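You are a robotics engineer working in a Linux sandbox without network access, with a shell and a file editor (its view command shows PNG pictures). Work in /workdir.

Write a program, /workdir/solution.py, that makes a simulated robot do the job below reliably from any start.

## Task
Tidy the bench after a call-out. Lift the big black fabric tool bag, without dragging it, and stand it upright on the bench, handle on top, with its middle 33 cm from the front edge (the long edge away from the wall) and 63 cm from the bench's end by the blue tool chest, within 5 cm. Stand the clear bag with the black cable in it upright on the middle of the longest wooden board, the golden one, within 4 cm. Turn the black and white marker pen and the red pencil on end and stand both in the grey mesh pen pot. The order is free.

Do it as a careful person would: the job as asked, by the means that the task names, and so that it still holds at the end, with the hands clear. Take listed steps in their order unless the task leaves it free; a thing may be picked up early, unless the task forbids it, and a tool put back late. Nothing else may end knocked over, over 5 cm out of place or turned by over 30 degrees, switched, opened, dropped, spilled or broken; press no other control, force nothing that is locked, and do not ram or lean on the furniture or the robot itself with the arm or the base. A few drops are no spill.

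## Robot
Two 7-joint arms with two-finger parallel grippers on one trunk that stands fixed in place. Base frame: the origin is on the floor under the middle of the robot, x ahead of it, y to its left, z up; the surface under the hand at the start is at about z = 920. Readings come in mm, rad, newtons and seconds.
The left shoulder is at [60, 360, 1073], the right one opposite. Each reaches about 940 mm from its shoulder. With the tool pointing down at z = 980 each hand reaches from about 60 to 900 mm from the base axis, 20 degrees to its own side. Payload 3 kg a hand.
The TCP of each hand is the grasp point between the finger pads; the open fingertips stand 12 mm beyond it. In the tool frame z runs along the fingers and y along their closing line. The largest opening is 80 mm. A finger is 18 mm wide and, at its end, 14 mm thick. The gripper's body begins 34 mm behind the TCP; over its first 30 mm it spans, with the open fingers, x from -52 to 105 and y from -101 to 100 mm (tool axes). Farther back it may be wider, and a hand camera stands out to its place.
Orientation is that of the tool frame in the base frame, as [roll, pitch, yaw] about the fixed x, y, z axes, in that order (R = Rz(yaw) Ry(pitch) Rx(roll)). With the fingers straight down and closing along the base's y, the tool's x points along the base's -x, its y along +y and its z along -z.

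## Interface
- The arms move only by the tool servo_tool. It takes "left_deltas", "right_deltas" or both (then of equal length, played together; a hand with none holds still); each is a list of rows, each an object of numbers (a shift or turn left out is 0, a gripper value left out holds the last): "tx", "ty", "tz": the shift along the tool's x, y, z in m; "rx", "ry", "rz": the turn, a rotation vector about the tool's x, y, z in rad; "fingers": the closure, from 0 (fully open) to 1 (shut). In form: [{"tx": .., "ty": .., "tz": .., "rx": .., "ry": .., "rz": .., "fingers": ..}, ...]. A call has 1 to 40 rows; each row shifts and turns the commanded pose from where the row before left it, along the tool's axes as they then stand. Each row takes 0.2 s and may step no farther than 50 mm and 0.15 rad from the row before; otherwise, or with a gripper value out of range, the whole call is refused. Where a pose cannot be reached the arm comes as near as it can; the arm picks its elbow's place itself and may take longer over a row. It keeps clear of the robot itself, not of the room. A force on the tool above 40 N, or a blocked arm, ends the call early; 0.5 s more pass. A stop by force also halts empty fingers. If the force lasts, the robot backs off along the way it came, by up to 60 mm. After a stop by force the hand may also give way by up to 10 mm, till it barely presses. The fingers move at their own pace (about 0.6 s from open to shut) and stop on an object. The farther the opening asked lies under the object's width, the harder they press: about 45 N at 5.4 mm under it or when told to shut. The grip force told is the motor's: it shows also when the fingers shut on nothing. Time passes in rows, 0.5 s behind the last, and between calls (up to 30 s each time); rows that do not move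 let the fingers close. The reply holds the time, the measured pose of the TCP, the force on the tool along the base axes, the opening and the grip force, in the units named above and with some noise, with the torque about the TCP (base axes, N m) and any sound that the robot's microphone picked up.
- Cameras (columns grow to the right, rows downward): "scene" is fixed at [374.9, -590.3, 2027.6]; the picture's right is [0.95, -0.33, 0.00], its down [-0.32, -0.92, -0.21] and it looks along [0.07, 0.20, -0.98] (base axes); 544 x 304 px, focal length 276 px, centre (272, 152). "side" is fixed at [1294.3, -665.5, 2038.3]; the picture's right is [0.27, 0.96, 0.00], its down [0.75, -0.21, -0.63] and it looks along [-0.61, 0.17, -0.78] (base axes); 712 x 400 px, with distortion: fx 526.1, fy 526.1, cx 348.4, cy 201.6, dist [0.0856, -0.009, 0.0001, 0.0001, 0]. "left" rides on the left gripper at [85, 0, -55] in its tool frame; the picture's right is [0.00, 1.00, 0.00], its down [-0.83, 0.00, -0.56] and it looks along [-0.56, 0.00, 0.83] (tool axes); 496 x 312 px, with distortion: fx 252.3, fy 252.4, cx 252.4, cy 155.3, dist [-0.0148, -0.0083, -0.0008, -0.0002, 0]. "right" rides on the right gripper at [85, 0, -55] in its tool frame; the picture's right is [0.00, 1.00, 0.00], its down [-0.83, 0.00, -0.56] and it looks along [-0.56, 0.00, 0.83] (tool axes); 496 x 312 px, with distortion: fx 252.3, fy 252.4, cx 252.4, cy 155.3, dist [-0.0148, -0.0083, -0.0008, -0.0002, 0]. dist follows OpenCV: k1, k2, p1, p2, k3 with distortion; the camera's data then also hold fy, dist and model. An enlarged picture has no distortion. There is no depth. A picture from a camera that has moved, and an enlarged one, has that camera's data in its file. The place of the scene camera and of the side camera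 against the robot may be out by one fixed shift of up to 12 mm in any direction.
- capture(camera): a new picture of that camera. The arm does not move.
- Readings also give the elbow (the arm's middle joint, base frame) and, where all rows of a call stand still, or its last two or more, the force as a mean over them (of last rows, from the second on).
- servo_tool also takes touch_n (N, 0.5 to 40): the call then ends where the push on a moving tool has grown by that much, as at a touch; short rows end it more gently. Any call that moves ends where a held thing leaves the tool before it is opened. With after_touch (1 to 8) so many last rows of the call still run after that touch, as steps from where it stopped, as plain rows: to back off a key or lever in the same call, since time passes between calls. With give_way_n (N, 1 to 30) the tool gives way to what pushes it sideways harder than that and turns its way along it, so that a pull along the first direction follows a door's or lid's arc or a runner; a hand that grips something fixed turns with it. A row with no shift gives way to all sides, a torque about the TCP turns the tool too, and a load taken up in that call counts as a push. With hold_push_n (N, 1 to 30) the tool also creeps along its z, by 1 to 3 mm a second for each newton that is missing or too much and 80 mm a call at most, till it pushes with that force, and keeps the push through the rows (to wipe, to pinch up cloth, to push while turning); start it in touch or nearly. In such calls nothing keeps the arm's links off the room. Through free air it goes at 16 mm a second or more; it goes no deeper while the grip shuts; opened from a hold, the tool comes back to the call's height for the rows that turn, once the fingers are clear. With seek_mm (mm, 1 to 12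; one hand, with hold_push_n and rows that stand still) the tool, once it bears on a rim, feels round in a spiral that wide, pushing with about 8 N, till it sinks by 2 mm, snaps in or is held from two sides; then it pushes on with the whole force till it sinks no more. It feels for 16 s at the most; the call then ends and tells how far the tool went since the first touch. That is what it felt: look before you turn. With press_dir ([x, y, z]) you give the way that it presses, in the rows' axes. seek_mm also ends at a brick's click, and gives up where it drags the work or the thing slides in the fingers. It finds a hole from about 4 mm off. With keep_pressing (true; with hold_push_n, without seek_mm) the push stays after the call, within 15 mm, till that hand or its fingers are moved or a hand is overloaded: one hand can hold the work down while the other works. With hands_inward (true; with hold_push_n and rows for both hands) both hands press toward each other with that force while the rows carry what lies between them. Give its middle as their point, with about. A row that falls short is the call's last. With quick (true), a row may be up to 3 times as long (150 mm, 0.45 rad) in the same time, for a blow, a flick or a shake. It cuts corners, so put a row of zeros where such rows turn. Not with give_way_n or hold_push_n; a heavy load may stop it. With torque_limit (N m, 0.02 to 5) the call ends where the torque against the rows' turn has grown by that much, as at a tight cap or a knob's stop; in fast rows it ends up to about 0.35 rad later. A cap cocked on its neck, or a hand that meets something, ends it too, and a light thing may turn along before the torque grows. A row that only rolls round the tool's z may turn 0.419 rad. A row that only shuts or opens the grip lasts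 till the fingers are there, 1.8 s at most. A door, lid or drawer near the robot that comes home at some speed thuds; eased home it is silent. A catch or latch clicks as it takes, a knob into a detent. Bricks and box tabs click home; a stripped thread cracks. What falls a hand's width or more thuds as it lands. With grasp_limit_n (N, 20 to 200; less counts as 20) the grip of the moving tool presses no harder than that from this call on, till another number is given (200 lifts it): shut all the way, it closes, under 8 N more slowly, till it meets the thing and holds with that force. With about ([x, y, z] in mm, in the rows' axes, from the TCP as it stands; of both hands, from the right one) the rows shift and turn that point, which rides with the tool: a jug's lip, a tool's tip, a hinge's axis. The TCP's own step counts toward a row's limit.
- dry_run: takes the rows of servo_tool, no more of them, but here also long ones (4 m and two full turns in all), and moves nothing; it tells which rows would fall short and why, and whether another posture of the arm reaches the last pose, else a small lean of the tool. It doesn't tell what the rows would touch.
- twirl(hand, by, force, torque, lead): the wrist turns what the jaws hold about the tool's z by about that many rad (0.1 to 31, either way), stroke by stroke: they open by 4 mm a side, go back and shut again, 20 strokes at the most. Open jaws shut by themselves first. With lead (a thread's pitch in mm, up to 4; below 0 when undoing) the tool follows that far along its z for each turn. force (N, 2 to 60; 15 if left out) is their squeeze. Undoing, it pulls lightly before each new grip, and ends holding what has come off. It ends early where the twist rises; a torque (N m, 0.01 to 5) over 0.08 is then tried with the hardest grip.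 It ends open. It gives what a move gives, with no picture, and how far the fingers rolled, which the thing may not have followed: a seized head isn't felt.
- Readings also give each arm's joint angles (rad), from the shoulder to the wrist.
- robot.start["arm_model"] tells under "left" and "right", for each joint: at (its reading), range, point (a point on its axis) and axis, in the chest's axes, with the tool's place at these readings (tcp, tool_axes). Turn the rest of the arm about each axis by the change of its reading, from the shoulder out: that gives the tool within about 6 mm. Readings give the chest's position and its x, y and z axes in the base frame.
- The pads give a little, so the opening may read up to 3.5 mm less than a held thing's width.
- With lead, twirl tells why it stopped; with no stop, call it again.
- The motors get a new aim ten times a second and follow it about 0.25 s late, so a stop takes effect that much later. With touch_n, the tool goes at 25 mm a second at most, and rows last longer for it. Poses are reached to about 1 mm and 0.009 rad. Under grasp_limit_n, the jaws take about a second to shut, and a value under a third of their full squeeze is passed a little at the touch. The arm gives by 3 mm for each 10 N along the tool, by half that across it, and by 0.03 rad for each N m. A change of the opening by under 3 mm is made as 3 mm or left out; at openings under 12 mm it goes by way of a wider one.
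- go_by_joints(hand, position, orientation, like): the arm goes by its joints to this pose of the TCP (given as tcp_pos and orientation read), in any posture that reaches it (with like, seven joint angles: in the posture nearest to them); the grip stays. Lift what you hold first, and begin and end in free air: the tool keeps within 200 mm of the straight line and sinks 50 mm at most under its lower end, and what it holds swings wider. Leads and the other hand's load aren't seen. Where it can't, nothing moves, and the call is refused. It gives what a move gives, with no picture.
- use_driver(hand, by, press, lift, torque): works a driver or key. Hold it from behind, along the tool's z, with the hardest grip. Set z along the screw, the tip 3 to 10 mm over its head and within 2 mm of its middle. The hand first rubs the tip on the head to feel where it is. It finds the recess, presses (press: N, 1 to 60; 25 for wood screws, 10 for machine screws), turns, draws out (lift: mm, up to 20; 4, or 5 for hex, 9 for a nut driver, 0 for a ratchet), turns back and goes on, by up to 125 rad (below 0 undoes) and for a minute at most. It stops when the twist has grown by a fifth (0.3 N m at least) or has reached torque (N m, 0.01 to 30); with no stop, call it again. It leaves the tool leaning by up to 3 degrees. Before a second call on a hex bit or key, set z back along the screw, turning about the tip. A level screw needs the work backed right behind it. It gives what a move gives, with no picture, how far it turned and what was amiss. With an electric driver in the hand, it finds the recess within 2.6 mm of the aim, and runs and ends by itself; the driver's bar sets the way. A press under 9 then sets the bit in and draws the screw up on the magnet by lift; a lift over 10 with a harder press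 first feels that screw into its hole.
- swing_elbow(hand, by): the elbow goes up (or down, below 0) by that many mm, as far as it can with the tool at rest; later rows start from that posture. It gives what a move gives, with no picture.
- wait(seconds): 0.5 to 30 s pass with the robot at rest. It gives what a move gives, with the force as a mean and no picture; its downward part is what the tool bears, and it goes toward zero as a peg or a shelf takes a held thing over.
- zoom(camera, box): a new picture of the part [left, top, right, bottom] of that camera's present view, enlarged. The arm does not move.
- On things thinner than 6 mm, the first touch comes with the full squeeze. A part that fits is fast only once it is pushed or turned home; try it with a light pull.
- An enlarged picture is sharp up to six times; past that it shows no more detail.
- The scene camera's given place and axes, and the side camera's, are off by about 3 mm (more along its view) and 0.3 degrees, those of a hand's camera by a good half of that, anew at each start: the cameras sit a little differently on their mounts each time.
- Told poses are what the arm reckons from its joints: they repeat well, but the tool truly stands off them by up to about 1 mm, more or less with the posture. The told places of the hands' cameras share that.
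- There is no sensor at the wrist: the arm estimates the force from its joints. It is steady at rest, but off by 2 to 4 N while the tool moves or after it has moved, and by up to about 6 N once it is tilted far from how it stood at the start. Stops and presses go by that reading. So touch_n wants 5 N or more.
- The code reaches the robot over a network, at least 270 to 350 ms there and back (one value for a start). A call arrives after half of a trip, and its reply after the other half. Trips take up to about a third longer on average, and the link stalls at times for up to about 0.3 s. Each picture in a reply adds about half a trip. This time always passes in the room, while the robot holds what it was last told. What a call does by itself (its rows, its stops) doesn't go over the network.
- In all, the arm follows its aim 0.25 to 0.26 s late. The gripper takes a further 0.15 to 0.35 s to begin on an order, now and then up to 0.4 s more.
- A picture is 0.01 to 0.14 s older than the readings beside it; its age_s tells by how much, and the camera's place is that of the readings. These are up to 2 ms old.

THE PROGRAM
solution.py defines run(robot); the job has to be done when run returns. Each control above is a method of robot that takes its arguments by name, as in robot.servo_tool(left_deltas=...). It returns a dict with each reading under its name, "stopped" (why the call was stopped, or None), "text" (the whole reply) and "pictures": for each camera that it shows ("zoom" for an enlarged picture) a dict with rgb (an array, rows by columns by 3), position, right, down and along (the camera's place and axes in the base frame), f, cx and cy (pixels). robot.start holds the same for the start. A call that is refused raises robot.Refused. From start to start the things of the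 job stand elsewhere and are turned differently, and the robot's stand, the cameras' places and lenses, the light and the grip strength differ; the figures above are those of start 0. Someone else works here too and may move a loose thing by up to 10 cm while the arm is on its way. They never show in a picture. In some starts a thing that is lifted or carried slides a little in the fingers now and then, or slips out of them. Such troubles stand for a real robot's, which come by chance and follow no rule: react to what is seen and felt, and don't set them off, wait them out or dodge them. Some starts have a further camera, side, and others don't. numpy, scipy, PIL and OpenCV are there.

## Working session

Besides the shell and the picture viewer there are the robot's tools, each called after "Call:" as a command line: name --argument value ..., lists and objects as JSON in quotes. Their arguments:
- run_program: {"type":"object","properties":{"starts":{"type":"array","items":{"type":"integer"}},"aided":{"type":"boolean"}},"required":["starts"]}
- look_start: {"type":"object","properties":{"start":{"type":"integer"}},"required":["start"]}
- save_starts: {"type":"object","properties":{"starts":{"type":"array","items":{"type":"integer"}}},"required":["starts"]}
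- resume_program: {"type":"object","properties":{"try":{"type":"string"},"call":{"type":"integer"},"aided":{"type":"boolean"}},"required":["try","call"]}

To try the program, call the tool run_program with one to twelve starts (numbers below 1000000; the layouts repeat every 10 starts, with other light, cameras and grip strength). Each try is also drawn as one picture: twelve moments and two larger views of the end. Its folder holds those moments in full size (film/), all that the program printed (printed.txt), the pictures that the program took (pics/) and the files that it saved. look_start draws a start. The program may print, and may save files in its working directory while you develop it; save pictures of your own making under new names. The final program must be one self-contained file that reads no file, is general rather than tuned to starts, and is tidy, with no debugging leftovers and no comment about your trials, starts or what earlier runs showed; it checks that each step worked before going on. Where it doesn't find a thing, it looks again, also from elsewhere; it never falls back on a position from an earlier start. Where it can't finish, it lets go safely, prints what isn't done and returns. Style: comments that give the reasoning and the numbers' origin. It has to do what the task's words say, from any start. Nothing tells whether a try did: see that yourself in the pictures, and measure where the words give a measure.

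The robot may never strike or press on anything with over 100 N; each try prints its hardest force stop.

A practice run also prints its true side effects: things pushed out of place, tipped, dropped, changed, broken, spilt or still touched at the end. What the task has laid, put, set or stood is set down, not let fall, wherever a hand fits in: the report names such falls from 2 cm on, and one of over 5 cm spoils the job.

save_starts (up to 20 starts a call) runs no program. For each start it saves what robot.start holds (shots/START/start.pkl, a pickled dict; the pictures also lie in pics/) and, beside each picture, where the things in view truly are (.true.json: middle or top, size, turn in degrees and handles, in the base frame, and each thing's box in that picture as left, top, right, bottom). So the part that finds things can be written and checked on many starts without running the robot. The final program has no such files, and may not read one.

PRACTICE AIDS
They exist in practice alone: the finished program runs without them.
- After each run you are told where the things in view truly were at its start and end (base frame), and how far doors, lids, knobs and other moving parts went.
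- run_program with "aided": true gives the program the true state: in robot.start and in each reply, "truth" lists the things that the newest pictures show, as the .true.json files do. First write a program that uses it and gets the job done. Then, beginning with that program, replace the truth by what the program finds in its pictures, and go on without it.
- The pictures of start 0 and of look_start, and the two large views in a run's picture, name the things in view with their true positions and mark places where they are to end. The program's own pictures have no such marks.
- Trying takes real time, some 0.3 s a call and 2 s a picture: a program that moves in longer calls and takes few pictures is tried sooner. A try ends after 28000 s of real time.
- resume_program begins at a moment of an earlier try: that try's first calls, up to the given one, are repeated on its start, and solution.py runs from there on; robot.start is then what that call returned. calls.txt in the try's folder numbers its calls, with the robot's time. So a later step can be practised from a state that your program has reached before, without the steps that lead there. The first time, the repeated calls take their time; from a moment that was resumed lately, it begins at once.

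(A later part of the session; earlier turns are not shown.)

```bash
cd /workdir && cat src/40_pictures.py src/45_finding.py
```

```text
class View:
    """A picture with its camera, turned into maps of the colours that tell the things from the bench.

    The maps are logarithms of ratios, so a step in them does not depend on exposure or colour cast.
    What is hidden or outside the picture reads NaN.
    """

    def __init__(self, picture, opening=None):
        self.position = np.array(picture["position"], float)
        self.axes = np.array([picture[name] for name in ("right", "down", "along")], float)
        self.focus = np.array([picture["f"], picture.get("fy", picture["f"])], float)
        self.centre = np.array([picture["cx"], picture["cy"]], float) - 0.5
        self.distortion = (0, 0) if picture.get("dist") is None else picture["dist"]
        self.on_hand = opening is not None
        red, green, blue = cv2.split(cv2.GaussianBlur(np.asarray(picture["rgb"], np.float32), (0, 0), 0.7))
        # Wood is much redder than blue; black, grey and white things and the floor are not.
        wood = np.maximum(red - 0.7 * blue, 0)
        grey = -np.log(wood / max(np.percentile(wood, 92), 40) + 0.25)
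        red, green, blue = (np.log(channel + 15) for channel in (red, green, blue))
        # Film and mesh take the yellow out of the wood behind them, even where that is overexposed.
        gold = 2 * green - red - blue
        self.maps = dict(grey=grey, gold=gold, veil=grey - 2 * gold, red=red - green - gold, white=blue, black=-green)
        self.hidden = np.zeros_like(red)
        if self.on_hand:
            # The fingers reach up to 0.28 focal lengths under the middle; their pads are 105 mm away.
            rows, columns = np.indices(red.shape)
            self.hidden[(rows > self.centre[1] + 0.28 * self.focus[1])
                        & (np.abs(columns - self.centre[0]) > (opening / 2 - 4) / 105 * self.focus[0])] = np.nan

    def project(self, points):
        """The pixels of points (..., 3), and their depths."""
        local = (np.asarray(points, float) - self.position) @ self.axes.T
        depth = np.maximum(local[..., 2], 20.0)
        ray = local[..., :2] / depth[..., None]
        square = np.minimum((ray ** 2).sum(-1, keepdims=True), 2.0)
        ray = ray * (1 + self.distortion[0] * square + self.distortion[1] * square ** 2)
        return (ray * self.focus + self.centre).astype(np.float32), depth

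    def read(self, colour, pixels):
        """A map's values at pixels (rows, columns, 2)."""
        pixels = pixels.astype(np.float32)
        return cv2.remap(self.maps[colour], pixels, None, cv2.INTER_LINEAR) + cv2.remap(
            self.hidden, pixels, None, cv2.INTER_LINEAR, borderValue=np.nan)

    def without(self, point_sets):
        """This view with all that is behind the convex hulls of these sets of points hidden."""
        view = copy(self)
        view.hidden = self.hidden.copy()
        for points in point_sets:
            pixels, depth = self.project(points)
            if depth.min() > 20:
                cv2.fillConvexPoly(view.hidden, cv2.convexHull(pixels.round().astype(np.int32)), np.nan)
        return view


def outline(pixels, count):
    """Evenly spaced points on the convex hulls of sets of pixels (sets, pixels, 2), and the outward normals."""
    sets = np.arange(len(pixels))[:, None]
    ways = heading(np.linspace(0, 2 * np.pi, 41))[:, :2].astype(np.float32)
    corners = pixels[sets, np.argmax(ways @ np.swapaxes(pixels, 1, 2), 2)]
    sides = np.diff(corners, axis=1)
    lengths = np.linalg.norm(sides, axis=2) + 1e-4
    ends = np.cumsum(lengths, 1)
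    runs = ends[:, -1:] * ((np.arange(count, dtype=np.float32) + 0.5) / count)
    side = (runs[:, :, None] > ends[:, None, :-1]).sum(2)
    tangents = sides[sets, side] / lengths[sets, side, None]
    points = corners[sets, side + 1] - tangents * (ends[sets, side] - runs)[..., None]
    return points, tangents[..., ::-1] * np.float32([1, -1])


@dataclass
class Part:
    """A convex piece of a thing, which stands out from what is round it by a step in a colour map."""
    corners: np.ndarray
    colour: str
    step: float
    depth: float = 12.0     # it may be probed this far in from its outline
    evenness: float = 0.0


def agreement(parts, frames, views, band, count=48):
    """How much of the parts' outlines the views show, -1 to 1, for a thing at each of these frames.

    The colours are compared up to band mm to each side of an outline: a wide band finds a thing
    from afar, a narrow one places it exactly. What no view sees counts neither for nor against.
    """
    total, seen = np.zeros((2, len(frames)))
    for part in parts:
        corners = carried(frames, part.corners)
        for view in views:
            pixels, depths = view.project(corners)
            inside = (np.abs(pixels - view.centre) < view.centre).all(2).any(1) & (depths.min(1) > 20)
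            if not inside.any():
                continue
            points, normals = outline(pixels[inside], count)
            scale = (view.focus[0] / depths[inside].mean(1))[:, None, None]     # pixels to the mm
            inward, outward = (normals * np.maximum(reach * scale, 1.5) for reach in (min(band, part.depth), band))
            steps = sum(view.read(part.colour, points - share * inward) - view.read(part.colour, points + share * outward)
                        for share in (0.35, 1.0)) / 2
            known, shown = np.isfinite(steps), np.nan_to_num(np.tanh(steps / part.step))
            # The edge of some bigger thing fits one side only; so what is not shown all round is taken off.
            uneven = known * (shown - shown.sum(1, keepdims=True) / np.maximum(known.sum(1, keepdims=True), 1))
            one_sided = np.linalg.norm((uneven[..., None] * normals).sum(1), axis=1)
            weight = np.minimum(scale[:, 0, 0], 1.0) / (count * len(parts))
            total[inside] += weight * (shown.sum(1) - part.evenness * one_sided)
            seen[inside] += weight * known.sum(1)
    return total / (seen + 0.2)
def rod(start, end, radius):
    """The corners of a piece of a pen that lies along x."""
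    around = np.linspace(0, 2 * np.pi, 8, endpoint=False)
    return np.array([(x, radius * np.cos(a), radius + radius * np.sin(a)) for x in (start, end) for a in around])


def disc(radius, height):
    return radius * heading(np.linspace(0, 2 * np.pi, 24, endpoint=False)) + height * UP


@dataclass
class Look:
    """What a thing looks like."""
    parts: list
    size: tuple         # half its length and half its width
    period: float       # it looks the same again after this turn; 0 if it is round
    enough: float       # the least agreement that counts as seeing it

    @property
    def slender(self):
        return self.size[0] > 2 * self.size[1]


# The corners of the three crumpled shapes were fitted to their outlines in pictures from all sides.
BAG_CORNERS = np.array([
    (-131, -127, 20), (-142, 126, 51), (139, -117, 51), (139, 128, 54), (-107, -100, 134), (-28, 120, 128),
    (110, 99, 131), (116, -73, 148), (-87, 16, 196), (-64, -50, 191), (27, -60, 194), (-43, 62, 240), (42, 61, 240)])
FILM_CORNERS = np.array([
    (47, 22, -4), (-47, -8, 20), (-37, -22, 25), (-36, 32, 2), (15, -30, 14), (31, -39, 57), (-20, -39, 85),
    (-44, 35, 124), (35, 41, 148), (-36, -32, 155), (24, -36, 166), (48, -5, 160), (-51, 19, 200), (-42, -3, 195),
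    (-3, 38, 181), (47, 19, 199)])
COIL_CORNERS = np.array([
    (-20, 18, 26), (-27, 12, 44), (-24, -20, 40), (17, -19, 47), (23, 19, 30), (-31, -11, 130), (-24, -21, 139),
    (-21, 19, 139), (23, -20, 139), (24, 21, 142), (28, 7, 131), (-19, 0, 163), (-2, 17, 167), (4, -17, 165),
    (17, 9, 163)])
BOARD_CORNERS = np.array(list(product((-BOARD_HALF[0], BOARD_HALF[0]), (-BOARD_HALF[1], BOARD_HALF[1]), (0, BOARD_HEIGHT))))
LOOKS = {
    "bag": Look([Part(BAG_CORNERS, "grey", 0.6, 30)], (110, 100), 2 * np.pi, 0.2),
    "board": Look([Part(BOARD_CORNERS, "gold", 0.1, 30)], BOARD_HALF, np.pi, 0.2),
    "pouch": Look([Part(COIL_CORNERS, "grey", 0.4), Part(FILM_CORNERS, "veil", 0.4)], (40, 30), 2 * np.pi, 0.2),
    "pot": Look([Part(np.vstack([disc(40, 2), disc(41.5, 97)]), "veil", 0.25, 12, 0.5)], (40, 40), 0.0, 0.2),
    "marker": Look([Part(rod(-68, 68, 8.3), "veil", 0.5, 8, 0.7), Part(rod(-60, 20, 8.3), "white", 0.3, 8, 0.7),
                    Part(rod(20, 68, 8.3), "black", 0.6, 8, 0.7)], (68, 8), 2 * np.pi, 0.2),
    "pencil": Look([Part(rod(-68, 68, 3.8), "red", 0.5, 3.5, 1.0)], (68, 4), np.pi, 0.2),
}


def frames_at(rows, height):
    """Upright frames at this height for rows of (x, y, yaw)."""
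    frames = np.tile(np.eye(4), (len(rows), 1, 1))
    frames[:, :3, :3] = Rotation.from_rotvec(np.outer(rows[:, 2], UP)).as_matrix()
    frames[:, :3, 3] = np.column_stack([rows[:, :2], np.full(len(rows), height)])
    return frames


def climb(score, start, scales, step, finest):
    """The peak of score(rows, step) near start, on ever finer grids of step times scales; and its height."""
    around = np.array(list(product(*[(0, -scale, scale) if scale else (0,) for scale in scales])))
    best = np.array(start, float)
    while True:
        for _ in range(6):
            scores = score(best + step * around, step)
            best += step * around[np.argmax(scores)]
            if np.argmax(scores) == 0:
                break
        if step <= finest:
            return best, float(scores.max())
        step /= 2


def refined(look, place, views, step, finest=0.7):
    """The place near this one that fits the views best."""
    def score(rows, step):
        return agreement(look.parts, frames_at(rows, place.foot[2]), views, max(1.6 * step, 4.0), 48 if step > 2 else 96)

    turn = bool(look.period) / max(look.size[0], 40)
    (x, y, yaw), height = climb(score, [*place.foot[:2], place.yaw], (1, 1, turn), step, finest)
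    return Place(np.array([x, y, place.foot[2]]), yaw, height)


def square_grid(half, grain):
    ticks = np.arange(-int(half / grain), int(half / grain) + 1) * grain
    return np.stack([*np.meshgrid(ticks, ticks), np.zeros((len(ticks),) * 2)], -1)


def standing_out(view, part, spots, window):
    """How far the part's colour at a grid of spots is above its mean over a window of them, -1 to 1."""
    values = view.read(part.colour, view.project(spots)[0])
    known = np.isfinite(values).astype(np.float32)
    mean = cv2.blur(np.nan_to_num(values), (window, window)) / (cv2.blur(known, (window, window)) + 1e-6)
    return np.tanh((values - mean) / (2 * part.step))


def flat_fits(look, views, spots, yaws, grain):
    """How well a flat thing fits at each yaw and spot: the views are laid together at its height and filtered."""
    offsets = square_grid(np.hypot(*look.size) + 4 * grain, grain)
    fits = np.full((len(yaws), *spots.shape[:2]), np.inf, np.float32)
    for part in look.parts:
        middle, half = (part.corners.max(0) + part.corners.min(0)) / 2, np.ptp(part.corners, axis=0) / 2
        layers = np.array([standing_out(view, part, spots + middle[2] * UP, int(6 * half[1] / grain) + 5) for view in views])
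        mosaic = (np.nansum(layers, 0) / (np.isfinite(layers).sum(0) + 0.5)).astype(np.float32)
        for fit, yaw in zip(fits, yaws):
            outside = (np.abs(offsets @ upright(np.zeros(3), yaw)[:3, :3] - middle) - half)[..., :2].max(-1)
            patch, border = outside <= 0, (outside > grain) & (outside < 4 * grain)
            np.minimum(fit, cv2.filter2D(mosaic, -1, (patch / patch.sum() - border / border.sum()).astype(np.float32)), fit)
    return fits


def guesses(look, views, middle, reach, allowed):
    """The ten likeliest places on a grid round the middle, where allowed(points) holds."""
    length, width = look.size
    grain = max(width / 6, 3.0) if look.slender else width / 3
    spots = middle + square_grid(reach + length * look.slender, grain)
    usable = allowed(spots)
    if look.slender:
        yaws = np.arange(0, look.period, max(width / length / 2, 0.08))
        fits = flat_fits(look, views, spots, yaws, grain)
    else:
        yaws = np.radians([0, 60, 120] if look.period else [0])
        fits = np.zeros((len(yaws), *usable.shape))
        for fit, yaw in zip(fits, yaws):
            frames = shifted(np.tile(upright(np.zeros(3), yaw), (usable.sum(), 1, 1)), spots[usable])
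            fit[usable] = agreement(look.parts, frames, views, 1.3 * grain, 24)
    strength, found = np.where(usable, fits.max(0), 0), []
    while len(found) < 10 and strength.max() > 0.02:
        peak = np.unravel_index(np.argmax(strength), strength.shape)
        found.append(Place(spots[peak], yaws[np.argmax(fits[:, peak[0], peak[1]])]))
        strength[np.linalg.norm(spots - spots[peak], axis=-1) < max(length, 45)] = 0
    return found


def best_turn(look, place, views):
    """The best fit near this place, whichever way the thing may be turned."""
    step = float(np.clip(look.size[1] / 4, 4, 16))
    turns = np.arange(0, look.period or 0.1, np.pi if look.slender else np.pi / 6)
    rough = [refined(look, Place(place.foot, place.yaw + turn), views, step, step / 2) for turn in turns]
    return by_score(refined(look, each, views, step / 2) for each in by_score(rough)[:4])[0]


def by_score(places):
    return sorted(places, key=lambda place: -place.score)


def search(look, views, middle, reach, allowed):
    """The three best fits within reach of the middle, best first."""
    # The fixed cameras may be 15 mm out: good for guessing, but not for placing.
    close = [view for view in views if view.on_hand]
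    step = float(np.clip(look.size[1] / 3, 6, 24))
    rough = [refined(look, guess, close, step, step / 2) for guess in guesses(look, views, middle, reach, allowed)]
    return by_score(best_turn(look, each, close) for each in by_score(rough)[:3] if allowed(each.foot))


def edge_agreement(views, starts, runs, outward, band):
    """How much of an edge of the bench the views show, for lines from starts (number, 3) along runs.

    Only a camera above the bench sees the top's own edge; from outside, the frame below it shows.
    """
    points = starts[:, None] + np.linspace(0, 1, 50)[:, None] * runs[:, None]
    total, seen = np.zeros((2, len(points)))
    for view in views:
        steps = sum(side * view.read("grey", view.project(points + side * share * band * outward[:, None])[0])
                    for side, share in product((1, -1), (0.35, 1.0))) / 2
        weight = (((view.position - starts) * outward).sum(1) < 20) * view.focus[0] / view.project(points)[1].T
        total += np.nansum(weight * np.tanh(steps / 0.5).T, 0)
        seen += (weight * np.isfinite(steps).T).sum(0)
    return total / (seen + 5)


def front_edge(views, bag):
    """The bench as far as its front edge tells, with the corner put abreast of the bag; and the agreement.

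    The front edge is the straight step from wood to floor that runs between the bag and the robot.
    """
    def benches(rows):
        inward = heading(rows[:, 0])
        return bag - rows[:, 1:] * inward, inward, np.cross(inward, UP)

    def score(rows, step):
        abreast, inward, along = benches(rows)
        between_them = (abreast * inward).sum(1) > 50
        return between_them * edge_agreement(views, abreast - 400 * along, 800 * along, -inward, 2 * step + 2)

    rows = np.array(list(product(bearing(bag) + np.radians(np.arange(-90, 90, 2)), np.arange(80.0, 600, 10))))
    best, height = climb(score, rows[np.argmax(score(rows, 7))], (1 / 400, 1), 6, 1)
    return Bench(*(each[0] for each in benches(best[None]))), height


def bench_end(views, bench):
    """The bench with its corner at the free end, on the left, where the tool chest stands; and the agreement."""
    def score(rows, step):
        corners, inward = np.column_stack([rows[:, :2], np.full(len(rows), BENCH_Z)]), heading(rows[:, 2])
        along = np.cross(inward, UP)
        # Clutter hides the end's back part, so only its front third is used.
        return (edge_agreement(views, corners + 10 * inward, 320 * inward, -along, 2 * step + 3)
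                + edge_agreement(views, corners + 10 * along, 1200 * along, -inward, 2 * step + 3))

    corners = bench.corner - np.arange(-100, 1500, 8)[:, None] * bench.along
    inward, along = (np.tile(way, (len(corners), 1)) for way in (bench.inward, bench.along))
    ends = edge_agreement(views, corners + 10 * inward, 320 * inward, -along, 14)
    (x, y, yaw), _ = climb(score, [*corners[np.argmax(ends), :2], bearing(bench.inward)], (1, 1, 1 / 700), 4, 0.5)
    return Bench(np.array([x, y, BENCH_Z]), heading(yaw), heading(yaw - np.pi / 2)), float(ends.max())
```

```bash
cd /workdir && cat src/60_plans.py src/65_views.py
```

```text
class Layout:
    """What is known of the bench and the things on it."""

    def __init__(self):
        self.bench = None
        self.places = {}        # bag, pouch, board, pot, and the pens that lie on the bench
        self.potted = {}        # the pens that stand in the pot: (foot, top)

    def blocks(self, without=(), floor=-20.0):
        """The room that is taken. The bench counts as floor mm high: more to keep over unknown clutter."""
        blocks = [Block(np.zeros(3), 0.0, (5000, 5000), BENCH_Z + floor)]
        if self.bench:
            # Bottles and tins stand along the wall, the tallest 280 mm high.
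            blocks.append(Block(self.bench.point(1750, 0), bearing(self.bench.inward), (1000, 3000), BENCH_Z + 290))
        for name, place in self.places.items():
            if name not in without:
                blocks += self.blocks_of(name, place)
        return blocks

    def blocks_of(self, name, place):
        foot, yaw, z = place.foot, place.yaw, place.foot[2]
        if name == "bag":
            # It narrows towards the top.
            return [Block(foot, yaw, BAG_HALF, z + 130), Block(foot, yaw, (125, 105), z + BAG_BODY_HEIGHT),
                    Block(foot, yaw, (90, 65), z + BAG_HEIGHT)]
        if name == "pouch":
            return [Block(foot, yaw, POUCH_HALF, z + POUCH_HEIGHT)]
        if name == "board":
            return [Block(foot, yaw, BOARD_HALF, z + BOARD_HEIGHT)]
        if name == "pot":
            blocks = [Block(foot, 0.0, (0, 0), z + POT_HEIGHT, POT_RADIUS)]
            for low, top in self.potted.values():
                blocks += [Block(point, 0.0, (0, 0), point[2] + 3, 10) for point in np.linspace(low, top, 8)[5:]]
            return blocks
        length, radius = PENS[name]
        return [Block(foot, yaw, (length / 2, radius), z + 2 * radius)]


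def box_points(half, heights):
    """Points at most 30 mm apart all over a footprint, at each of these heights."""
    xs, ys = (np.linspace(-size, size, int(size / 15) + 2) for size in half)
    return np.array(list(product(xs, ys, heights)))


def swept_room(frames, points, blocks):
    """The least room that points of a carried thing have while its frame goes through these frames."""
    path = [frames[0]]
    for frame in frames[1:]:
        path += between(path[-1], frame, 20, 0.15)
    return float(clearance(carried(np.array(path), points), 0.0, blocks).min())


def best_of_hands(body, options, blocks, opening):
    return sorted((plan for hand in HANDS for plan in body.plans(hand, options(hand), blocks, opening)),
                  key=lambda plan: -plan.merit)


BAG_CLEARANCE = 32.0        # the lowest edge is carried this high: over the boards, and no higher
BAG_OPENING = 42.0          # room for the handle, with the inner finger clear of the zip


def bag_path(place, goal, grasp, detour):
    """The tool's key frames for taking the bag from its place to the goal, given the grasp in the bag's frame.

    Lifted straight up, the bag would swing under its handle and scrape its far edge over the bench.
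    So it is first tipped on that edge till it hangs true, and is set down the same way.
    """
    tipping = [turned(np.eye(4), [1, 0, 0], BAG_HANG * share, BAG_PIVOT) for share in (0, 0.5, 1)]
    hanging = shifted(tipping[-1], BAG_CLEARANCE * UP)
    midway = upright((place.foot + goal.foot) / 2 + detour, (place.yaw + goal.yaw) / 2)
    bag = ([place.frame @ tip for tip in tipping] + [frame @ hanging for frame in (place.frame, midway, goal.frame)]
           + [goal.frame @ tip for tip in tipping[::-1]])
    tool = [frame @ grasp for frame in bag]
    hover = shifted(tool[0], -110 * tool[0][:3, 2])
    away = shifted(tool[-1], -70 * tool[-1][:3, 2])
    return [hover] + tool + [away], bag


def bag_plans(body, layout):
    place, bench = layout.places["bag"], layout.bench
    others = layout.blocks(without=["bag"], floor=-100)
    tall = [block for block in others if block.top > BENCH_Z + BAG_CLEARANCE]
    flat = [block for name in ("board", *PENS) if name in layout.places
            for block in layout.blocks_of(name, layout.places[name])]
    outline = np.vstack([box_points(BAG_HALF, [0]), box_points((125, 105), [130])])
    begins_with = min(swept_room([place.frame], outline, tall), 25)
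    square = place.yaw + wrap(bearing(bench.inward) - place.yaw, np.pi / 2)
    carries = []
    # The bag is set square to the bench, for the pale board lies 30 mm behind it there.
    # It may stand a little forward of the goal, and be turned by quarters, where that is needed.
    for quarters, forward, swerve in product((0, 1, -1, 2, -2), (16,), (0, 70)):
        goal = Place(bench.point(BAG_FROM_FRONT - forward, BAG_FROM_END + 18), square + quarters * np.pi / 2)
        detour = -swerve * bench.inward
        room = swept_room(bag_path(place, goal, np.eye(4), detour)[1], outline, tall)
        footing = float(clearance(carried(goal.frame, box_points(BAG_HALF, [0])), 15.0, flat))
        if room > min(begins_with - 3, 8) and footing > -10:
            cost = 0.15 * abs(quarters) + forward / 150 + swerve / 700 + max(begins_with - room, 0) / 40
            carries.append((cost, goal, detour))
    options = []
    # The bar is six-sided and leans outward; a hand that leans with it bears on two flats.
    for roll, pitch, side in product((0,), (0, 15, -15, 30, -30), (1, -1)):
        grasp = pose(HANDLE + 2.5 * UP, -UP, np.array([side, 0.0, 0.0]))
        grasp = turned(turned(grasp, [0, 1, 0], np.radians(pitch), HANDLE), [1, 0, 0], -np.radians(roll), HANDLE)
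        for cost, goal, detour in carries:
            options.append((cost + abs(pitch) / 200,
                            bag_path(place, goal, grasp, detour)[0], (goal, grasp, detour)))
    blocks = layout.blocks(without=["bag"], floor=150)
    return best_of_hands(body, lambda hand: options, blocks, BAG_OPENING)


POUCH_CLEARANCE = 30.0      # above the bench, and so 12 mm above the board


def pouch_path(place, goal, grasp, detour):
    """The tool's key frames for taking the pouch from its place to the goal, given the grasp in its frame."""
    height = BENCH_Z + POUCH_CLEARANCE + detour[2]
    midway = upright((place.foot + goal.foot) / 2 + detour, (place.yaw + goal.yaw) / 2)
    pouch = [place.frame] + [shifted(frame, (height - frame[2, 3]) * UP)
                             for frame in (place.frame, midway, goal.frame)] + [goal.frame]
    tool = [frame @ grasp for frame in pouch]
    # The last look is taken from above, along the pouch's width.
    out = heading(place.yaw) * np.sign(grasp[0, 0])
    hover = pose(place.foot + (POUCH_HEIGHT + 85) * UP + 45 * out, -UP - 0.2 * out, out)
    near = shifted(tool[0], -35 / abs(grasp[2, 2]) * tool[0][:3, 2])
    away = shifted(tool[-1], -90 * tool[-1][:3, 2])
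    return [hover, near] + tool + [away], pouch


def pouch_grasp(lean, side):
    """A grasp across the pouch's thickness; with lean > 0 the hand leans over to its camera's side.

    On a wedge only the pads' lowest points bear, and the pouch can swing about them: so they
    are put right above its middle.
    """
    pinch = POUCH_PINCH_HEIGHT * UP
    grasp = pose(pinch + PAD_REACH * UP - [side * np.sign(lean) * PAD_HALF_WIDTH, 0, 0], -UP, np.array([side, 0.0, 0.0]))
    return turned(grasp, [0, side, 0], lean, pinch)


def pouch_plans(body, layout):
    place, board = layout.places["pouch"], layout.places["board"]
    tall = [block for block in layout.blocks(without=["pouch", "board"]) if block.top > BENCH_Z + POUCH_CLEARANCE]
    outline = box_points(POUCH_HALF, [0, 120])
    begins_with = min(swept_room([place.frame], outline, tall), 30)
    aside = np.cross(UP, unit(level(board.foot - place.foot) + 1e-6))
    detours = [(0.0, np.zeros(3)), (0.08, 70 * aside), (0.08, -70 * aside), (0.15, 140 * aside), (0.15, -140 * aside),
               (0.35, (POT_HEIGHT - 5) * UP)]

    def options(hand):
        found = []
        homeward = unit(level(body.arms[hand].shoulder - board.foot))
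        for short, turn in product((0, 15), np.radians(np.arange(-160, 161, 20))):
            goal = Place(board.foot + BOARD_HEIGHT * UP + short * homeward, place.yaw + turn)
            for way_cost, detour in detours:
                midway = (place.foot + goal.foot) / 2 + detour
                room = swept_room(pouch_path(place, goal, pouch_grasp(0.0, 1), detour)[1], outline, tall)
                if room > min(begins_with - 3, 20) and layout.bench.depth(midway) > 70:
                    break
            else:
                continue
            for lean, side in product((0, 15, 25, 35, 42, -15, -25), (1, -1)):
                grasp = pouch_grasp(np.radians(lean), side)
                cost = way_cost + short / 100 + abs(turn) / 30 + (lean / 70) ** 2 + 0.05 * (lean < 0)
                found.append((cost, pouch_path(place, goal, grasp, detour)[0], (goal, grasp, detour)))
        return found

    return best_of_hands(body, options, layout.blocks(without=["pouch"], floor=120), FULL_OPENING)


PEN_OPENING = {"marker": 44.0, "pencil": 34.0}
PEN_OVERHANG = {"marker": 21.0, "pencil": 28.0}     # beyond the pads; the fingers then stay above the pot's rim
PEN_LEAN = np.radians(10)                           # a pen is stood leaning away from the hand


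def pen_grasp(name, slant, roll):
    """A grasp near the pen's -x end, in the frame of the lying pen, with the pads' corners 1 mm off the bench.

    The hand leans over that end by slant, so that it comes to the pot from above once the pen is on end.
    """
    length, radius = PENS[name]
    axis = np.array([PEN_OVERHANG[name] - length / 2, 0.0, radius])
    grasp = pose(axis, np.array([np.sin(slant), 0, -np.cos(slant)]), np.array([1.0, 0, 0]))
    # A rolled hand has one finger lower than the other.
    dip = (PEN_OPENING[name] / 2 + 14) * abs(np.sin(roll))
    rise = PAD_REACH * np.cos(slant) + PAD_HALF_WIDTH * np.sin(slant) + (1.0 + dip - radius) / np.cos(roll)
    return turned(shifted(grasp, rise * UP), [1, 0, 0], roll, axis)


def pen_pick_path(place, grasp):
    tool = place.frame @ grasp
    return [shifted(tool, 150 * UP), tool, shifted(tool, 150 * UP)]


def pen_stand_path(name, pot, grasp, yaw, spot):
    """The tool's key frames for standing the held pen in the pot with its foot at spot, leaning towards yaw."""
    length, radius = PENS[name]
    ahead = heading(yaw)
    down = -UP * np.cos(PEN_LEAN) - ahead * np.sin(PEN_LEAN)
    foot = pot.foot + POT_FLOOR * UP + spot
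    # The pen is spun about its axis so that the fingers close level, whatever the roll of the grasp was.
    sideways = np.cross(-ahead, down)
    spin = np.arctan2(grasp[2, 1], grasp[1, 1]) if grasp[1, 1] > 0 else np.arctan2(-grasp[2, 1], -grasp[1, 1])
    pen = turned(pose(foot, np.cross(down, unit(sideways)), down), down, -spin, foot)
    tool = pen @ shifted(grasp, [-length / 2, 0, -radius])
    above = shifted(tool, (POT_HEIGHT + 45) * UP)
    look = pose(pot.foot + (POT_HEIGHT + length + 75) * UP - 45 * ahead, -UP, -ahead)
    away = shifted(tool, -60 * tool[:3, 2])
    return [look, above, tool, away, shifted(away, 110 * UP)]


def pen_spot(name, layout, yaw):
    """Where in the pot the pen's foot goes, and the room that the pen has on its way down there."""
    ahead, radius = heading(yaw), PENS[name][1]
    lean = (POT_HEIGHT - POT_FLOOR) * np.tan(PEN_LEAN)
    spots = np.array([(x, y, 0.0) for x, y in product(np.arange(-24, 25, 3.0), repeat=2)])
    # It comes straight down, so it takes up a strip from its foot to where it will pass the rim.
    strips = spots[:, None] + np.linspace(0, lean, 4)[:, None] * ahead
    room = (POT_RADIUS - 3 - radius - np.linalg.norm(strips, axis=-1)).min(1)
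    for other, (low, top) in layout.potted.items():
        shadow = level(np.linspace(low, top, 20) - layout.places["pot"].foot)
        apart = np.linalg.norm(strips[:, :, None] - shadow, axis=-1).min((1, 2))
        room = np.minimum(room, apart - radius - PENS[other][1] + 4)
    return spots[np.argmax(room)], room.max()


def pen_stand_plans(body, layout, name, hand, grasp):
    options = []
    for yaw in np.radians(np.arange(0, 360, 15)):
        spot, room = pen_spot(name, layout, yaw)
        options.append((max(14 - room, 0) / 30, pen_stand_path(name, layout.places["pot"], grasp, yaw, spot), (yaw, spot)))
    # The pot's own block is lowered a little: the fingers are meant to come within 5 mm of its rim.
    pot = layout.blocks_of("pot", layout.places["pot"])
    for block in pot:
        block.top -= 18
    return body.plans(hand, options, layout.blocks(without=[name, "pot"], floor=50) + pot, PEN_OPENING[name])


def pen_plans(body, layout, name):
    """Plans for picking up a pen, each with a grasp that also lets that hand stand it in the pot."""
    lying = layout.places[name]
    options = []
    for end, slant, roll in product((0, 1), (35, 22), (0, 10, -10) if name == "marker" else (0,)):
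        place = Place(lying.foot, lying.yaw + end * np.pi)
        grasp = pen_grasp(name, np.radians(slant), np.radians(roll))
        options.append(((35 - slant) / 70 + abs(roll) / 35, pen_pick_path(place, grasp), (end, grasp)))
    plans = []
    for hand in HANDS:
        stands = {}
        for plan in body.plans(hand, options, layout.blocks(without=[name], floor=-22), PEN_OPENING[name]):
            grasp = plan.detail[1]
            if grasp.tobytes() not in stands:
                if len(stands) >= 2 and any(stands.values()):
                    continue
                stands[grasp.tobytes()] = pen_stand_plans(body, layout, name, hand, grasp)
            merits = [stand.merit - 0.03 * np.linalg.norm(stand.first - plan.last) for stand in stands[grasp.tobytes()]]
            if merits:
                plan.merit -= max(0.9 - max(merits), 0)
                plans.append(plan)
    return sorted(plans, key=lambda plan: -plan.merit)
def camera_pose(target, side, tilt, distance, spin=0.0):
    """The tool's frame when its camera looks at the target from the bearing side, tilt off the vertical.

    With no spin the fingers point as steeply down as they can; spin turns the picture about its middle.
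    """
    along = -np.cos(tilt) * UP - np.sin(tilt) * heading(side)
    down = np.sin(tilt) * UP - np.cos(tilt) * heading(side)
    frame = pose(np.zeros(3), np.cos(CAMERA_SLANT) * along - np.sin(CAMERA_SLANT) * down, -along)
    frame = turned(frame, along, spin, np.zeros(3))
    return shifted(frame, target - distance * along - frame[:3, :3] @ CAMERA_IN_TOOL)


def view_plans(body, layout, hands, target, sides, tilt, distance):
    """Plans for looking at the target from one of the sides, given as (cost, bearing)."""
    options = [(cost + abs(spin) / 15 + steeper / 2, [camera_pose(target, side, tilt - steeper, distance, spin)], side)
               for (cost, side), spin, steeper in product(sides, np.radians([0, 60, -60, 120, -120, 180]), (0, 0.25))]
    blocks = layout.blocks(floor=150)
    for block in blocks:
        block.top += 20
    return sorted((plan for hand in hands for plan in body.plans(hand, options, blocks, FULL_OPENING)),
                  key=lambda plan: -plan.merit)


def fan_plans(body, hand, outward):
    """Plans for an overview from 530 mm above the bench, turned outward from straight ahead by this angle."""
    yaw = outward if hand == "left" else -outward
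    target = level(body.arms[hand].shoulder) + 560 * heading(yaw) + BENCH_Z * UP
    options = [(0.0, [camera_pose(target, yaw + np.pi, np.radians(24), 580)], None)]
    return body.plans(hand, options, [], FULL_OPENING)
```

```bash
cd /workdir && cat src/70_job.py dev/eyes_truth.py dev/wrap.py dev/x4.py build.py
```

```text
class Job:
    """The four steps, each of which may be tried again from whatever state it finds."""

    def __init__(self, robot):
        self.body, self.layout = Body(robot), Layout()
        self.eyes = Eyes(self.body, self.layout)

    def hover(self, name, planner, floor):
        """Goes to the best plan's first frame over a thing, till the thing is still where that plan has it."""
        for _ in range(4):
            plans = planner()
            if not plans:
                raise Trouble(f"no way to handle the {name} was found")
            self.eyes.park(other_hand(plans[0].hand))
            plan = self.body.begin([each for each in plans if each.hand == plans[0].hand], self.layout.blocks(floor=floor))
            if self.eyes.glance(plan.hand, name):
                return plan
        raise Trouble(f"the {name} does not stay in its place")

    def move_bag(self):
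        body, layout = self.body, self.layout
        self.eyes.inspect("bag")
        plan = self.hover("bag", lambda: bag_plans(body, layout), 150)
        hand, (goal, grasp, detour) = plan.hand, plan.detail
        place = layout.places["bag"]
        goal = Place(goal.foot, place.yaw + wrap(goal.yaw - place.yaw, 4 * np.pi))
        hover, hold, *lifting, midway, over, tipped, half, flat, away = bag_path(place, goal, grasp, detour)[0]
        body.grip(hand, BAG_OPENING)
        body.glide(hand, [hover, shifted(hold, -30 * hold[:3, 2])])
        body.glide(hand, [hold], step=4, touch_n=10)
        width = body.grip(hand, 0, grasp_limit_n=200)
        print("handle", width)
        if abs(width - HANDLE_THICKNESS) > 5:
            raise Trouble(f"the fingers shut to {width:.0f} mm, which is not the handle")
        tare = body.weigh(hand)
        self.eyes.snap(hand, "bag gripped")
        body.glide(hand, lifting, step=8, turn=0.035)
        print("weight", body.weigh(hand), tare, body.opening(hand))
        body.glide(hand, [midway, over], step=12, turn=0.05)
        print("weight", body.weigh(hand), tare, body.opening(hand))
        self.eyes.snap(hand, "bag over")
        body.glide(hand, [tipped, half, flat], step=5, turn=0.03)
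        print("weight", body.weigh(hand), tare, body.opening(hand))
        body.grip(hand, BAG_OPENING)
        layout.places["bag"] = goal
        print("weight", body.weigh(hand), tare, body.opening(hand))
        body.glide(hand, [shifted(flat, -25 * flat[:3, 2])], step=5, touch_n=8)
        body.glide(hand, [away], step=15)
        self.eyes.snap(hand, "bag left")

    def move_pouch(self):
        body, layout = self.body, self.layout
        self.eyes.inspect("pouch")
        plan = self.hover("pouch", lambda: pouch_plans(body, layout), 120)
        hand, (goal, grasp, detour) = plan.hand, plan.detail
        place = layout.places["pouch"]
        goal = Place(goal.foot, place.yaw + wrap(goal.yaw - place.yaw))
        hover, near, hold, lifted, midway, over, down, away = pouch_path(place, goal, grasp, detour)[0]
        body.grip(hand, FULL_OPENING)
        body.glide(hand, [near])
        self.eyes.snap(hand, "pouch near")
        body.glide(hand, [hold], step=4, touch_n=6)
        width = body.grip(hand, 0, grasp_limit_n=200)
        print("pouch", width)
        if not 50 < width < 77:
            raise Trouble(f"the fingers shut to {width:.0f} mm, which is not the pouch")
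        self.eyes.snap(hand, "pouch gripped")
        body.glide(hand, [lifted], step=8)
        self.eyes.snap(hand, "pouch lifted")
        body.glide(hand, [midway, over], step=15, turn=0.06)
        self.eyes.snap(hand, "pouch over")
        print("pouch", body.opening(hand))
        print(bool(body.feel(hand, [shifted(down, -6 * UP)], step=1.5, touch_n=5)), body.frame(hand)[2, 3] - down[2, 3], body.force(hand))
        body.grip(hand, FULL_OPENING)
        layout.places["pouch"] = goal
        body.glide(hand, [away], step=12)
        self.eyes.snap(hand, "pouch left")

    def pot_pen(self, name):
        body, layout = self.body, self.layout
        self.eyes.inspect("pot")
        plan = self.hover(name, lambda: pen_plans(body, layout, name), 100)
        hand, (end, grasp) = plan.hand, plan.detail
        lying = layout.places[name]
        hover, hold, lifted = pen_pick_path(Place(lying.foot, lying.yaw + end * np.pi), grasp)
        body.grip(hand, PEN_OPENING[name])
        body.glide(hand, [hover, shifted(hold, 35 * UP)])
        self.eyes.snap(hand, name + " near")
        print(bool(body.feel(hand, [hold], step=2.5, touch_n=8)), body.frame(hand)[2, 3] - hold[2, 3], body.force(hand))
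        width = body.grip(hand, 0, grasp_limit_n=200)
        print(name, width)
        if abs(width - 2 * PENS[name][1] + 0.5) > 4.5:
            raise Trouble(f"the fingers shut to {width:.0f} mm, which is not the {name}")
        body.glide(hand, [lifted], step=15)
        del layout.places[name]
        self.eyes.snap(hand, name + " lifted")
        length, radius = PENS[name]
        in_tool = np.linalg.inv(grasp)
        body.load[hand] = np.column_stack([carried(in_tool, [(x, 0, radius) for x in np.linspace(-length / 2, length / 2, 6)]),
                                           np.full(6, radius + 5)])
        for _ in range(4):
            plan = body.begin(pen_stand_plans(body, layout, name, hand, grasp), layout.blocks(floor=60))
            if self.eyes.glance(hand, "pot"):
                break
        yaw = plan.detail[0]
        look, above, inside, away, up = pen_stand_path(name, layout.places["pot"], grasp, yaw, pen_spot(name, layout, yaw)[0])
        body.glide(hand, [above])
        self.eyes.snap(hand, name + " above")
        body.glide(hand, [shifted(inside, 60 * UP)], step=5, touch_n=6)
        self.eyes.snap(hand, name + " half in")
        body.glide(hand, [shifted(inside, 12 * UP)], step=5, touch_n=6)
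        print(bool(body.feel(hand, [shifted(inside, -5 * UP)], step=1.5, touch_n=5)), body.frame(hand)[2, 3] - inside[2, 3], body.force(hand))
        self.eyes.snap(hand, name + " in")
        body.grip(hand, PEN_OPENING[name])
        body.load[hand] = np.empty((0, 4))
        pen = body.frame(hand) @ in_tool
        layout.potted[name] = tuple(carried(pen, [(length / 2, 0, radius), (-length / 2, 0, radius)]))
        body.glide(hand, [away, up], step=15)
        self.eyes.inspect("potted")

    def let_go(self):
        for hand in HANDS:
            frame = self.body.frame(hand)
            self.body.load[hand] = np.empty((0, 4))
            if frame[2, 3] < BENCH_Z + 350:
                self.body.grip(hand, FULL_OPENING)
                self.body.feel(hand, [shifted(frame, 100 * UP)])

    def run(self):
        self.eyes.survey()
        for step in (self.move_bag, self.move_pouch, lambda: self.pot_pen("marker"), lambda: self.pot_pen("pencil")):
            for attempt in range(3):
                try:
                    step()
                    break
                except Trouble as trouble:
                    print("TROUBLE", trouble)
                    for hand in HANDS:
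                        self.eyes.snap(hand, "trouble")
                    self.let_go()
                    self.eyes.survey()
        self.eyes.survey()


def run(robot):
    Job(robot).run()
class Eyes:
    def __init__(self, body, layout):
        self.body, self.layout = body, layout
        self.parked = {}

    def snap(self, camera, tag):
        self.body.robot.tag = tag
        return self.body.robot.capture(camera=camera)

    def true(self, name):
        t = self.body.robot.T[name]
        return Place(np.array(t['centre'][:2] + [920.]), np.radians(t['yaw']))

    def sync(self, name):
        old = self.layout.places.get(name); new = self.true(name)
        self.layout.places[name] = new
        if old is None: return False
        new.yaw = old.yaw + wrap(new.yaw - old.yaw)
        return gap(old.foot, new.foot) < 15 and abs(new.yaw - old.yaw) < 0.15

    def blocks(self):
        return self.layout.blocks(floor=150 if self.layout.places else 280)

    def park(self, hand):
        plans = fan_plans(self.body, hand, np.radians(75))
        if np.linalg.norm((self.body.frame(hand) - plans[0].frames[0])[:3, 3]) > 10:
            self.body.begin(plans, self.blocks())
        if self.body.opening(hand) < 75: self.body.grip(hand, 80)

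    def survey(self):
        for hand in sorted(HANDS, key=lambda h: -abs(self.body.frame(h)[1, 3])): self.park(hand)
        for c in ('scene', 'side'):
            if c in self.body.robot.start['pictures']:
                p = self.snap(c, 'survey')['pictures'][c]; h, w = p['rgb'].shape[:2]
                if c == 'scene':
                    for i, j in product((0, 1), (0, 1)):
                        self.body.robot.zoom(camera=c, box=[i * w // 2, j * h // 2, (i + 1) * w // 2, (j + 1) * h // 2])
        for hand in HANDS:
            self.snap(hand, 'survey')
            for a in (25, -25):
                self.body.begin(fan_plans(self.body, hand, np.radians(a)), self.blocks())
                self.snap(hand, 'survey')
            self.park(hand)
        b = self.body.robot.T['bench wing top']; a = np.radians(b['yaw'] + 90); ex = heading(a); ey = np.cross(UP, ex)
        self.layout.bench = Bench(np.array(b['top']) - 485 * ex + 630 * ey, ex, -ey)
        for n in ('bag', 'pouch', 'board', 'pot', 'marker', 'pencil'):
            if n not in self.layout.potted: self.sync(n)

    def glance(self, hand, name):
        self.snap(hand, 'glance ' + name)
        return self.sync(name)

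    def inspect(self, name):
        body, layout = self.body, self.layout
        if name == 'pot': return self.sync('pot')
        place = layout.places['pot' if name == 'potted' else name]
        height, tilt, distance, count = dict(bag=(170, 50, 380, 3), pouch=(110, 40, 300, 2), potted=(70, 30, 300, 2))[name]
        sides = [place.yaw + k * np.pi / 2 for k in range(4)] if name == 'bag' else list(np.radians(np.arange(0, 360, 30)))
        for k in range(count):
            plans = view_plans(body, layout, HANDS, place.foot + height * UP, [(0.0, s) for s in sides], np.radians(tilt), distance)
            if not plans: break
            self.park(other_hand(plans[0].hand))
            plan = body.begin([p for p in plans if p.hand == plans[0].hand], self.blocks())
            self.snap(plan.hand, 'inspect ' + name)
            sides = [s for s in sides if abs(wrap(s - plan.detail)) > 1.2]
        if name != 'potted': self.sync(name)
        else:
            for n in layout.potted: print('potted', n, body.robot.T[n])
import pickle, time, traceback
_NAMES={'packed tool bag':'bag','bagged cable':'pouch','oak sign board':'board','pen pot':'pot','marker pen':'marker','pencil':'pencil'}
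class Spy:
    """Dev only: logs truth changes and picture metadata."""
    def __init__(s, robot):
        s.r=robot; s.start=robot.start; s.Refused=robot.Refused; s.T={}; s.n=0; s.tag='start'; s.pics=[]; s.rd=robot.start; s.calls=[]; s.last={}
        s.note(robot.start,'start')
    def note(s, rep, what):
        t=rep.get('truth') or []; t=t['things'] if isinstance(t,dict) else t
        for k in t: s.T[_NAMES.get(k['name'],k['name'])]=k
        if 'left_tcp_pos' in rep: s.rd=rep
        for n,k in s.T.items():
            if 'centre' not in k or n=='pine offcut': continue
            v=np.array(k['centre']); o=s.last.get(n)
            if o is not None and (np.linalg.norm(v-o[0])>4 or abs(k.get('tilt',0)-o[2])>4):
                d=min(np.linalg.norm(np.array(s.rd[h+'_tcp_pos'])-v) for h in HANDS)
                held=any(s.rd[h+'_gripper_force']>5 and s.rd[h+'_width']>2 and np.linalg.norm(np.array(s.rd[h+'_tcp_pos'])-v)<160 for h in HANDS)
                if not held: print(f"  ~ call {s.n} {what}: {n} moved {np.round(v-o[0])} to {k['centre']} yaw {o[1]}->{k.get('yaw')} tilt {k.get('tilt')} hand dist {d:.0f} t={s.rd['t']}")
            s.last[n]=(v,k.get('yaw'),k.get('tilt',0))
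        rd={k:v for k,v in s.rd.items() if k not in('pictures','truth','text','arm_model')}
        s.calls.append((s.n,what,rep.get('stopped'),rd,dict(s.T)))
        for c,p in (rep.get('pictures') or {}).items():
            s.pics.append(dict(call=s.n,camera=c,tag=s.tag,meta={k:v for k,v in p.items() if k!='rgb'},png=cv2.imencode('.png',p['rgb'])[1],truth=dict(s.T),readings=rd))
        if rep.get('stopped'): print(f"  ! call {s.n} {what} stopped: {rep['stopped'][:90]}")
        txt=rep.get('text','')
        for w in ('thud','sound','click','heard'):
            if w in txt.lower() and what!='start': print(f"  ! call {s.n} text:",[l for l in txt.split('\n') if w in l.lower()]); break
    def __getattr__(s, name):
        f=getattr(s.r,name)
        def g(**kw):
            try: rep=f(**kw)
            except s.Refused as e: print('  ! refused',name,e,kw if name=='go_by_joints' else ''); raise
            if name=='go_by_joints' and np.abs(np.array(rep[kw['hand']+'_joint angles'])-kw['like']).max()>0.15: print('  ! posture differs',np.round(kw['like'],2),rep[kw['hand']+'_joint angles'])
            s.n+=1; s.note(rep,name+(' '+kw['camera'] if 'camera' in kw else '')); return rep
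        return g
_run=run
def run(robot):
    spy=Spy(robot); t0=time.time()
    try: _run(spy)
    except Exception: print(traceback.format_exc())
    finally:
        pickle.dump(dict(pics=spy.pics,calls=spy.calls,start={k:v for k,v in robot.start.items() if k not in('pictures',)}),open('log.pkl','wb'))
        T=spy.T
        if 'bench wing top' in T:
            b=T['bench wing top']; ex=heading(np.radians(b['yaw']+90)); g=np.array(b['top'])-155*ex
            print('END bag off',round(gap(T['bag']['centre'],g)),'tilt',T['bag']['tilt'],'| pouch off',round(gap(T['pouch']['centre'],T['board']['centre'])),'tilt',T['pouch']['tilt'],T['pouch']['foot_top_z'],
                  *[f"| {n} off {gap(T[n]['centre'],T['pot']['centre']):.0f} tilt {T[n]['tilt']} z {T[n]['foot_top_z']}" for n in PENS],'| calls',spy.n,'pics',len(spy.pics),'t',spy.rd['t'],'real',round(time.time()-t0))
def setup(robot):
    job=Job(robot); e=job.eyes
    for hand in sorted(HANDS, key=lambda h: -abs(job.body.frame(h)[1, 3])): e.park(hand)
    robot.capture(camera='scene')
    b = robot.T['bench wing top']; a = np.radians(b['yaw'] + 90); ex = heading(a); ey = np.cross(UP, ex)
    job.layout.bench = Bench(np.array(b['top']) - 485 * ex + 630 * ey, ex, -ey)
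    for n in ('bag', 'pouch', 'board', 'pot', 'marker', 'pencil'): e.sync(n)
    return job
def experiment(robot):
    job=setup(robot); body=job.body; L=job.layout
    plan=body.begin(bag_plans(body,L),L.blocks(floor=150)); h=plan.hand; side=np.sign(plan.detail[1][0,0])
    def st(tag):
        B=P0.frame; T=robot.T['bag']; 
        print(f"  {tag} w {body.opening(h)} F {(B[:3,:3].T@(body.force(h)-tare)).round(0)} tcp {(np.linalg.inv(B)@body.frame(h))[1:3,3].round(1)} bag {(B[:3,:3].T@(np.array(T['centre'])-B[:3,3])).round(0)} {T['tilt']}")
    body.grip(h,44)
    for along,gain in ((0,0.5),(1,0.5)):
        P0=job.eyes.true('bag'); out=P0.frame[:3,1]
        grasp=pose([0,58.5,235],-UP,np.array([side,0,0.])); c=P0.frame@grasp
        print('cycle',along,gain)
        body.glide(h,[shifted(c,-30*c[:3,2]),c],step=10); tare=body.force(h)*0
        body.grip(h,0,grasp_limit_n=200); st('grip')
        fr=[]
        for th in np.radians([6,12,18]):
            b=turned(np.eye(4),[1,0,0],th,np.array([0,0,122.])); b=shifted(b,-carried(b,[BAG_PIVOT])[0,2]*UP)
            t=P0.frame@b@grasp
            if not along: t[:3,:3]=c[:3,:3]
            fr.append(t)
        body.glide(h,fr+[shifted(fr[-1],28*UP)],step=4,turn=0.03); st('lifted')
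        body.weigh(h); st('waited')
        s=body.feel(h,[shifted(fr[-1],-15*UP)],step=1.0,touch_n=5); st('touch %s'%bool(s))
        y0=body.frame(h)[:3,3]@out
        for k in range(16):
            f=body.frame(h); z=f[2,3]-920
            if z<237 or f[:3,3]@out-y0>105: break
            reach=np.sqrt(max(295**2-z*z,90**2)); t=unit(z*out-reach*UP)
            d=8*t-UP*np.clip(0.2*(-body.force(h)[2]-13),-3,3)+out*np.clip(gain*(body.force(h)@out),-3,3)
            if along: f=turned(f,P0.frame[:3,0],-min(0.03,np.arccos(-f[2,2])),f[:3,3])
            if body.feel(h,[shifted(f,d)],step=4): break
            st('roll %d'%k)
        for k in range(6):
            F=body.force(h); w=-F[2]
            if w<3 and abs(F@out)<4: break
            body.feel(h,[shifted(body.frame(h),-0.2*w*UP+0.3*(F@out)*out)],step=2); st('unload')
        body.grip(h,54); st('open')
        s=body.feel(h,[shifted(body.frame(h),30*UP)],step=5,touch_n=8); st('away %s'%bool(s))
        if s:
            body.grip(h,70); body.feel(h,[shifted(body.frame(h),5*unit(level(body.force(h))))]); body.feel(h,[shifted(body.frame(h),30*UP)],step=5,touch_n=8); st('away2')
        body.grip(h,44)
    body.glide(h,[shifted(body.frame(h),60*UP)])
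    L.places['bag']=job.eyes.true('bag')
    P=pouch_plans(body,L); job.eyes.park(other_hand(P[0].hand)); plan=body.begin([p for p in P if p.hand==P[0].hand],L.blocks(floor=120)); h=plan.hand; side=np.sign(plan.detail[1][0,0])
    for lean,dz,lim in ((15,0,200),(15,0,20),(0,0,200),(0,0,20),(15,-10,200),(0,-10,200),(30,0,200),(15,8,200),(15,0,200)):
        if robot.T['pouch']['tilt']>20: break
        P0=job.eyes.true('pouch'); c=shifted(P0.frame@pouch_grasp(np.radians(lean),side),dz*UP)
        body.grip(h,80); body.feel(h,[shifted(c,-45*c[:3,2]),c],step=10)
        w=body.grip(h,0,grasp_limit_n=lim); o=[lean,dz,lim,w,body.readings[h+'_gripper_force']]
        for z in (4,10,20,30):
            s=body.feel(h,[shifted(c,z*UP)],step=5); o.append((z,body.opening(h),robot.T['pouch']['foot_top_z'][0],robot.T['pouch']['tilt']))
            if s: break
        else:
            body.call('wait',seconds=4); o.append(('wait',body.opening(h),robot.T['pouch']['foot_top_z'][0],robot.T['pouch']['tilt']))
            body.feel(h,[shifted(c,-3*UP)],step=2,touch_n=5)
        print(*o); body.grip(h,80); body.feel(h,[shifted(c,-45*c[:3,2])],step=10)
"""build.py final | spy | truth"""
import sys,glob
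mode=sys.argv[1]; parts=[]
for f in sorted(glob.glob('/workdir/src/*.py')):
    if mode=='truth' and f.split('/')[-1][0] in '45': continue
    if mode=='truth' and '70_job' in f: parts.append(open('/workdir/dev/eyes_truth.py').read())
    if mode=='truth' and '68_' in f: continue
    parts.append(open(f).read())
if mode!='final': parts.append(open('/workdir/dev/wrap.py').read())
text='\n\n\n'.join(p.strip('\n') for p in parts)+'\n'
text=text.replace('Rotation\n\n\nHANDS','Rotation\n\nHANDS')
open('/workdir/solution.py','w').write(text); compile(text,'solution.py','exec'); print(len(text.split('\n')),'lines')
```

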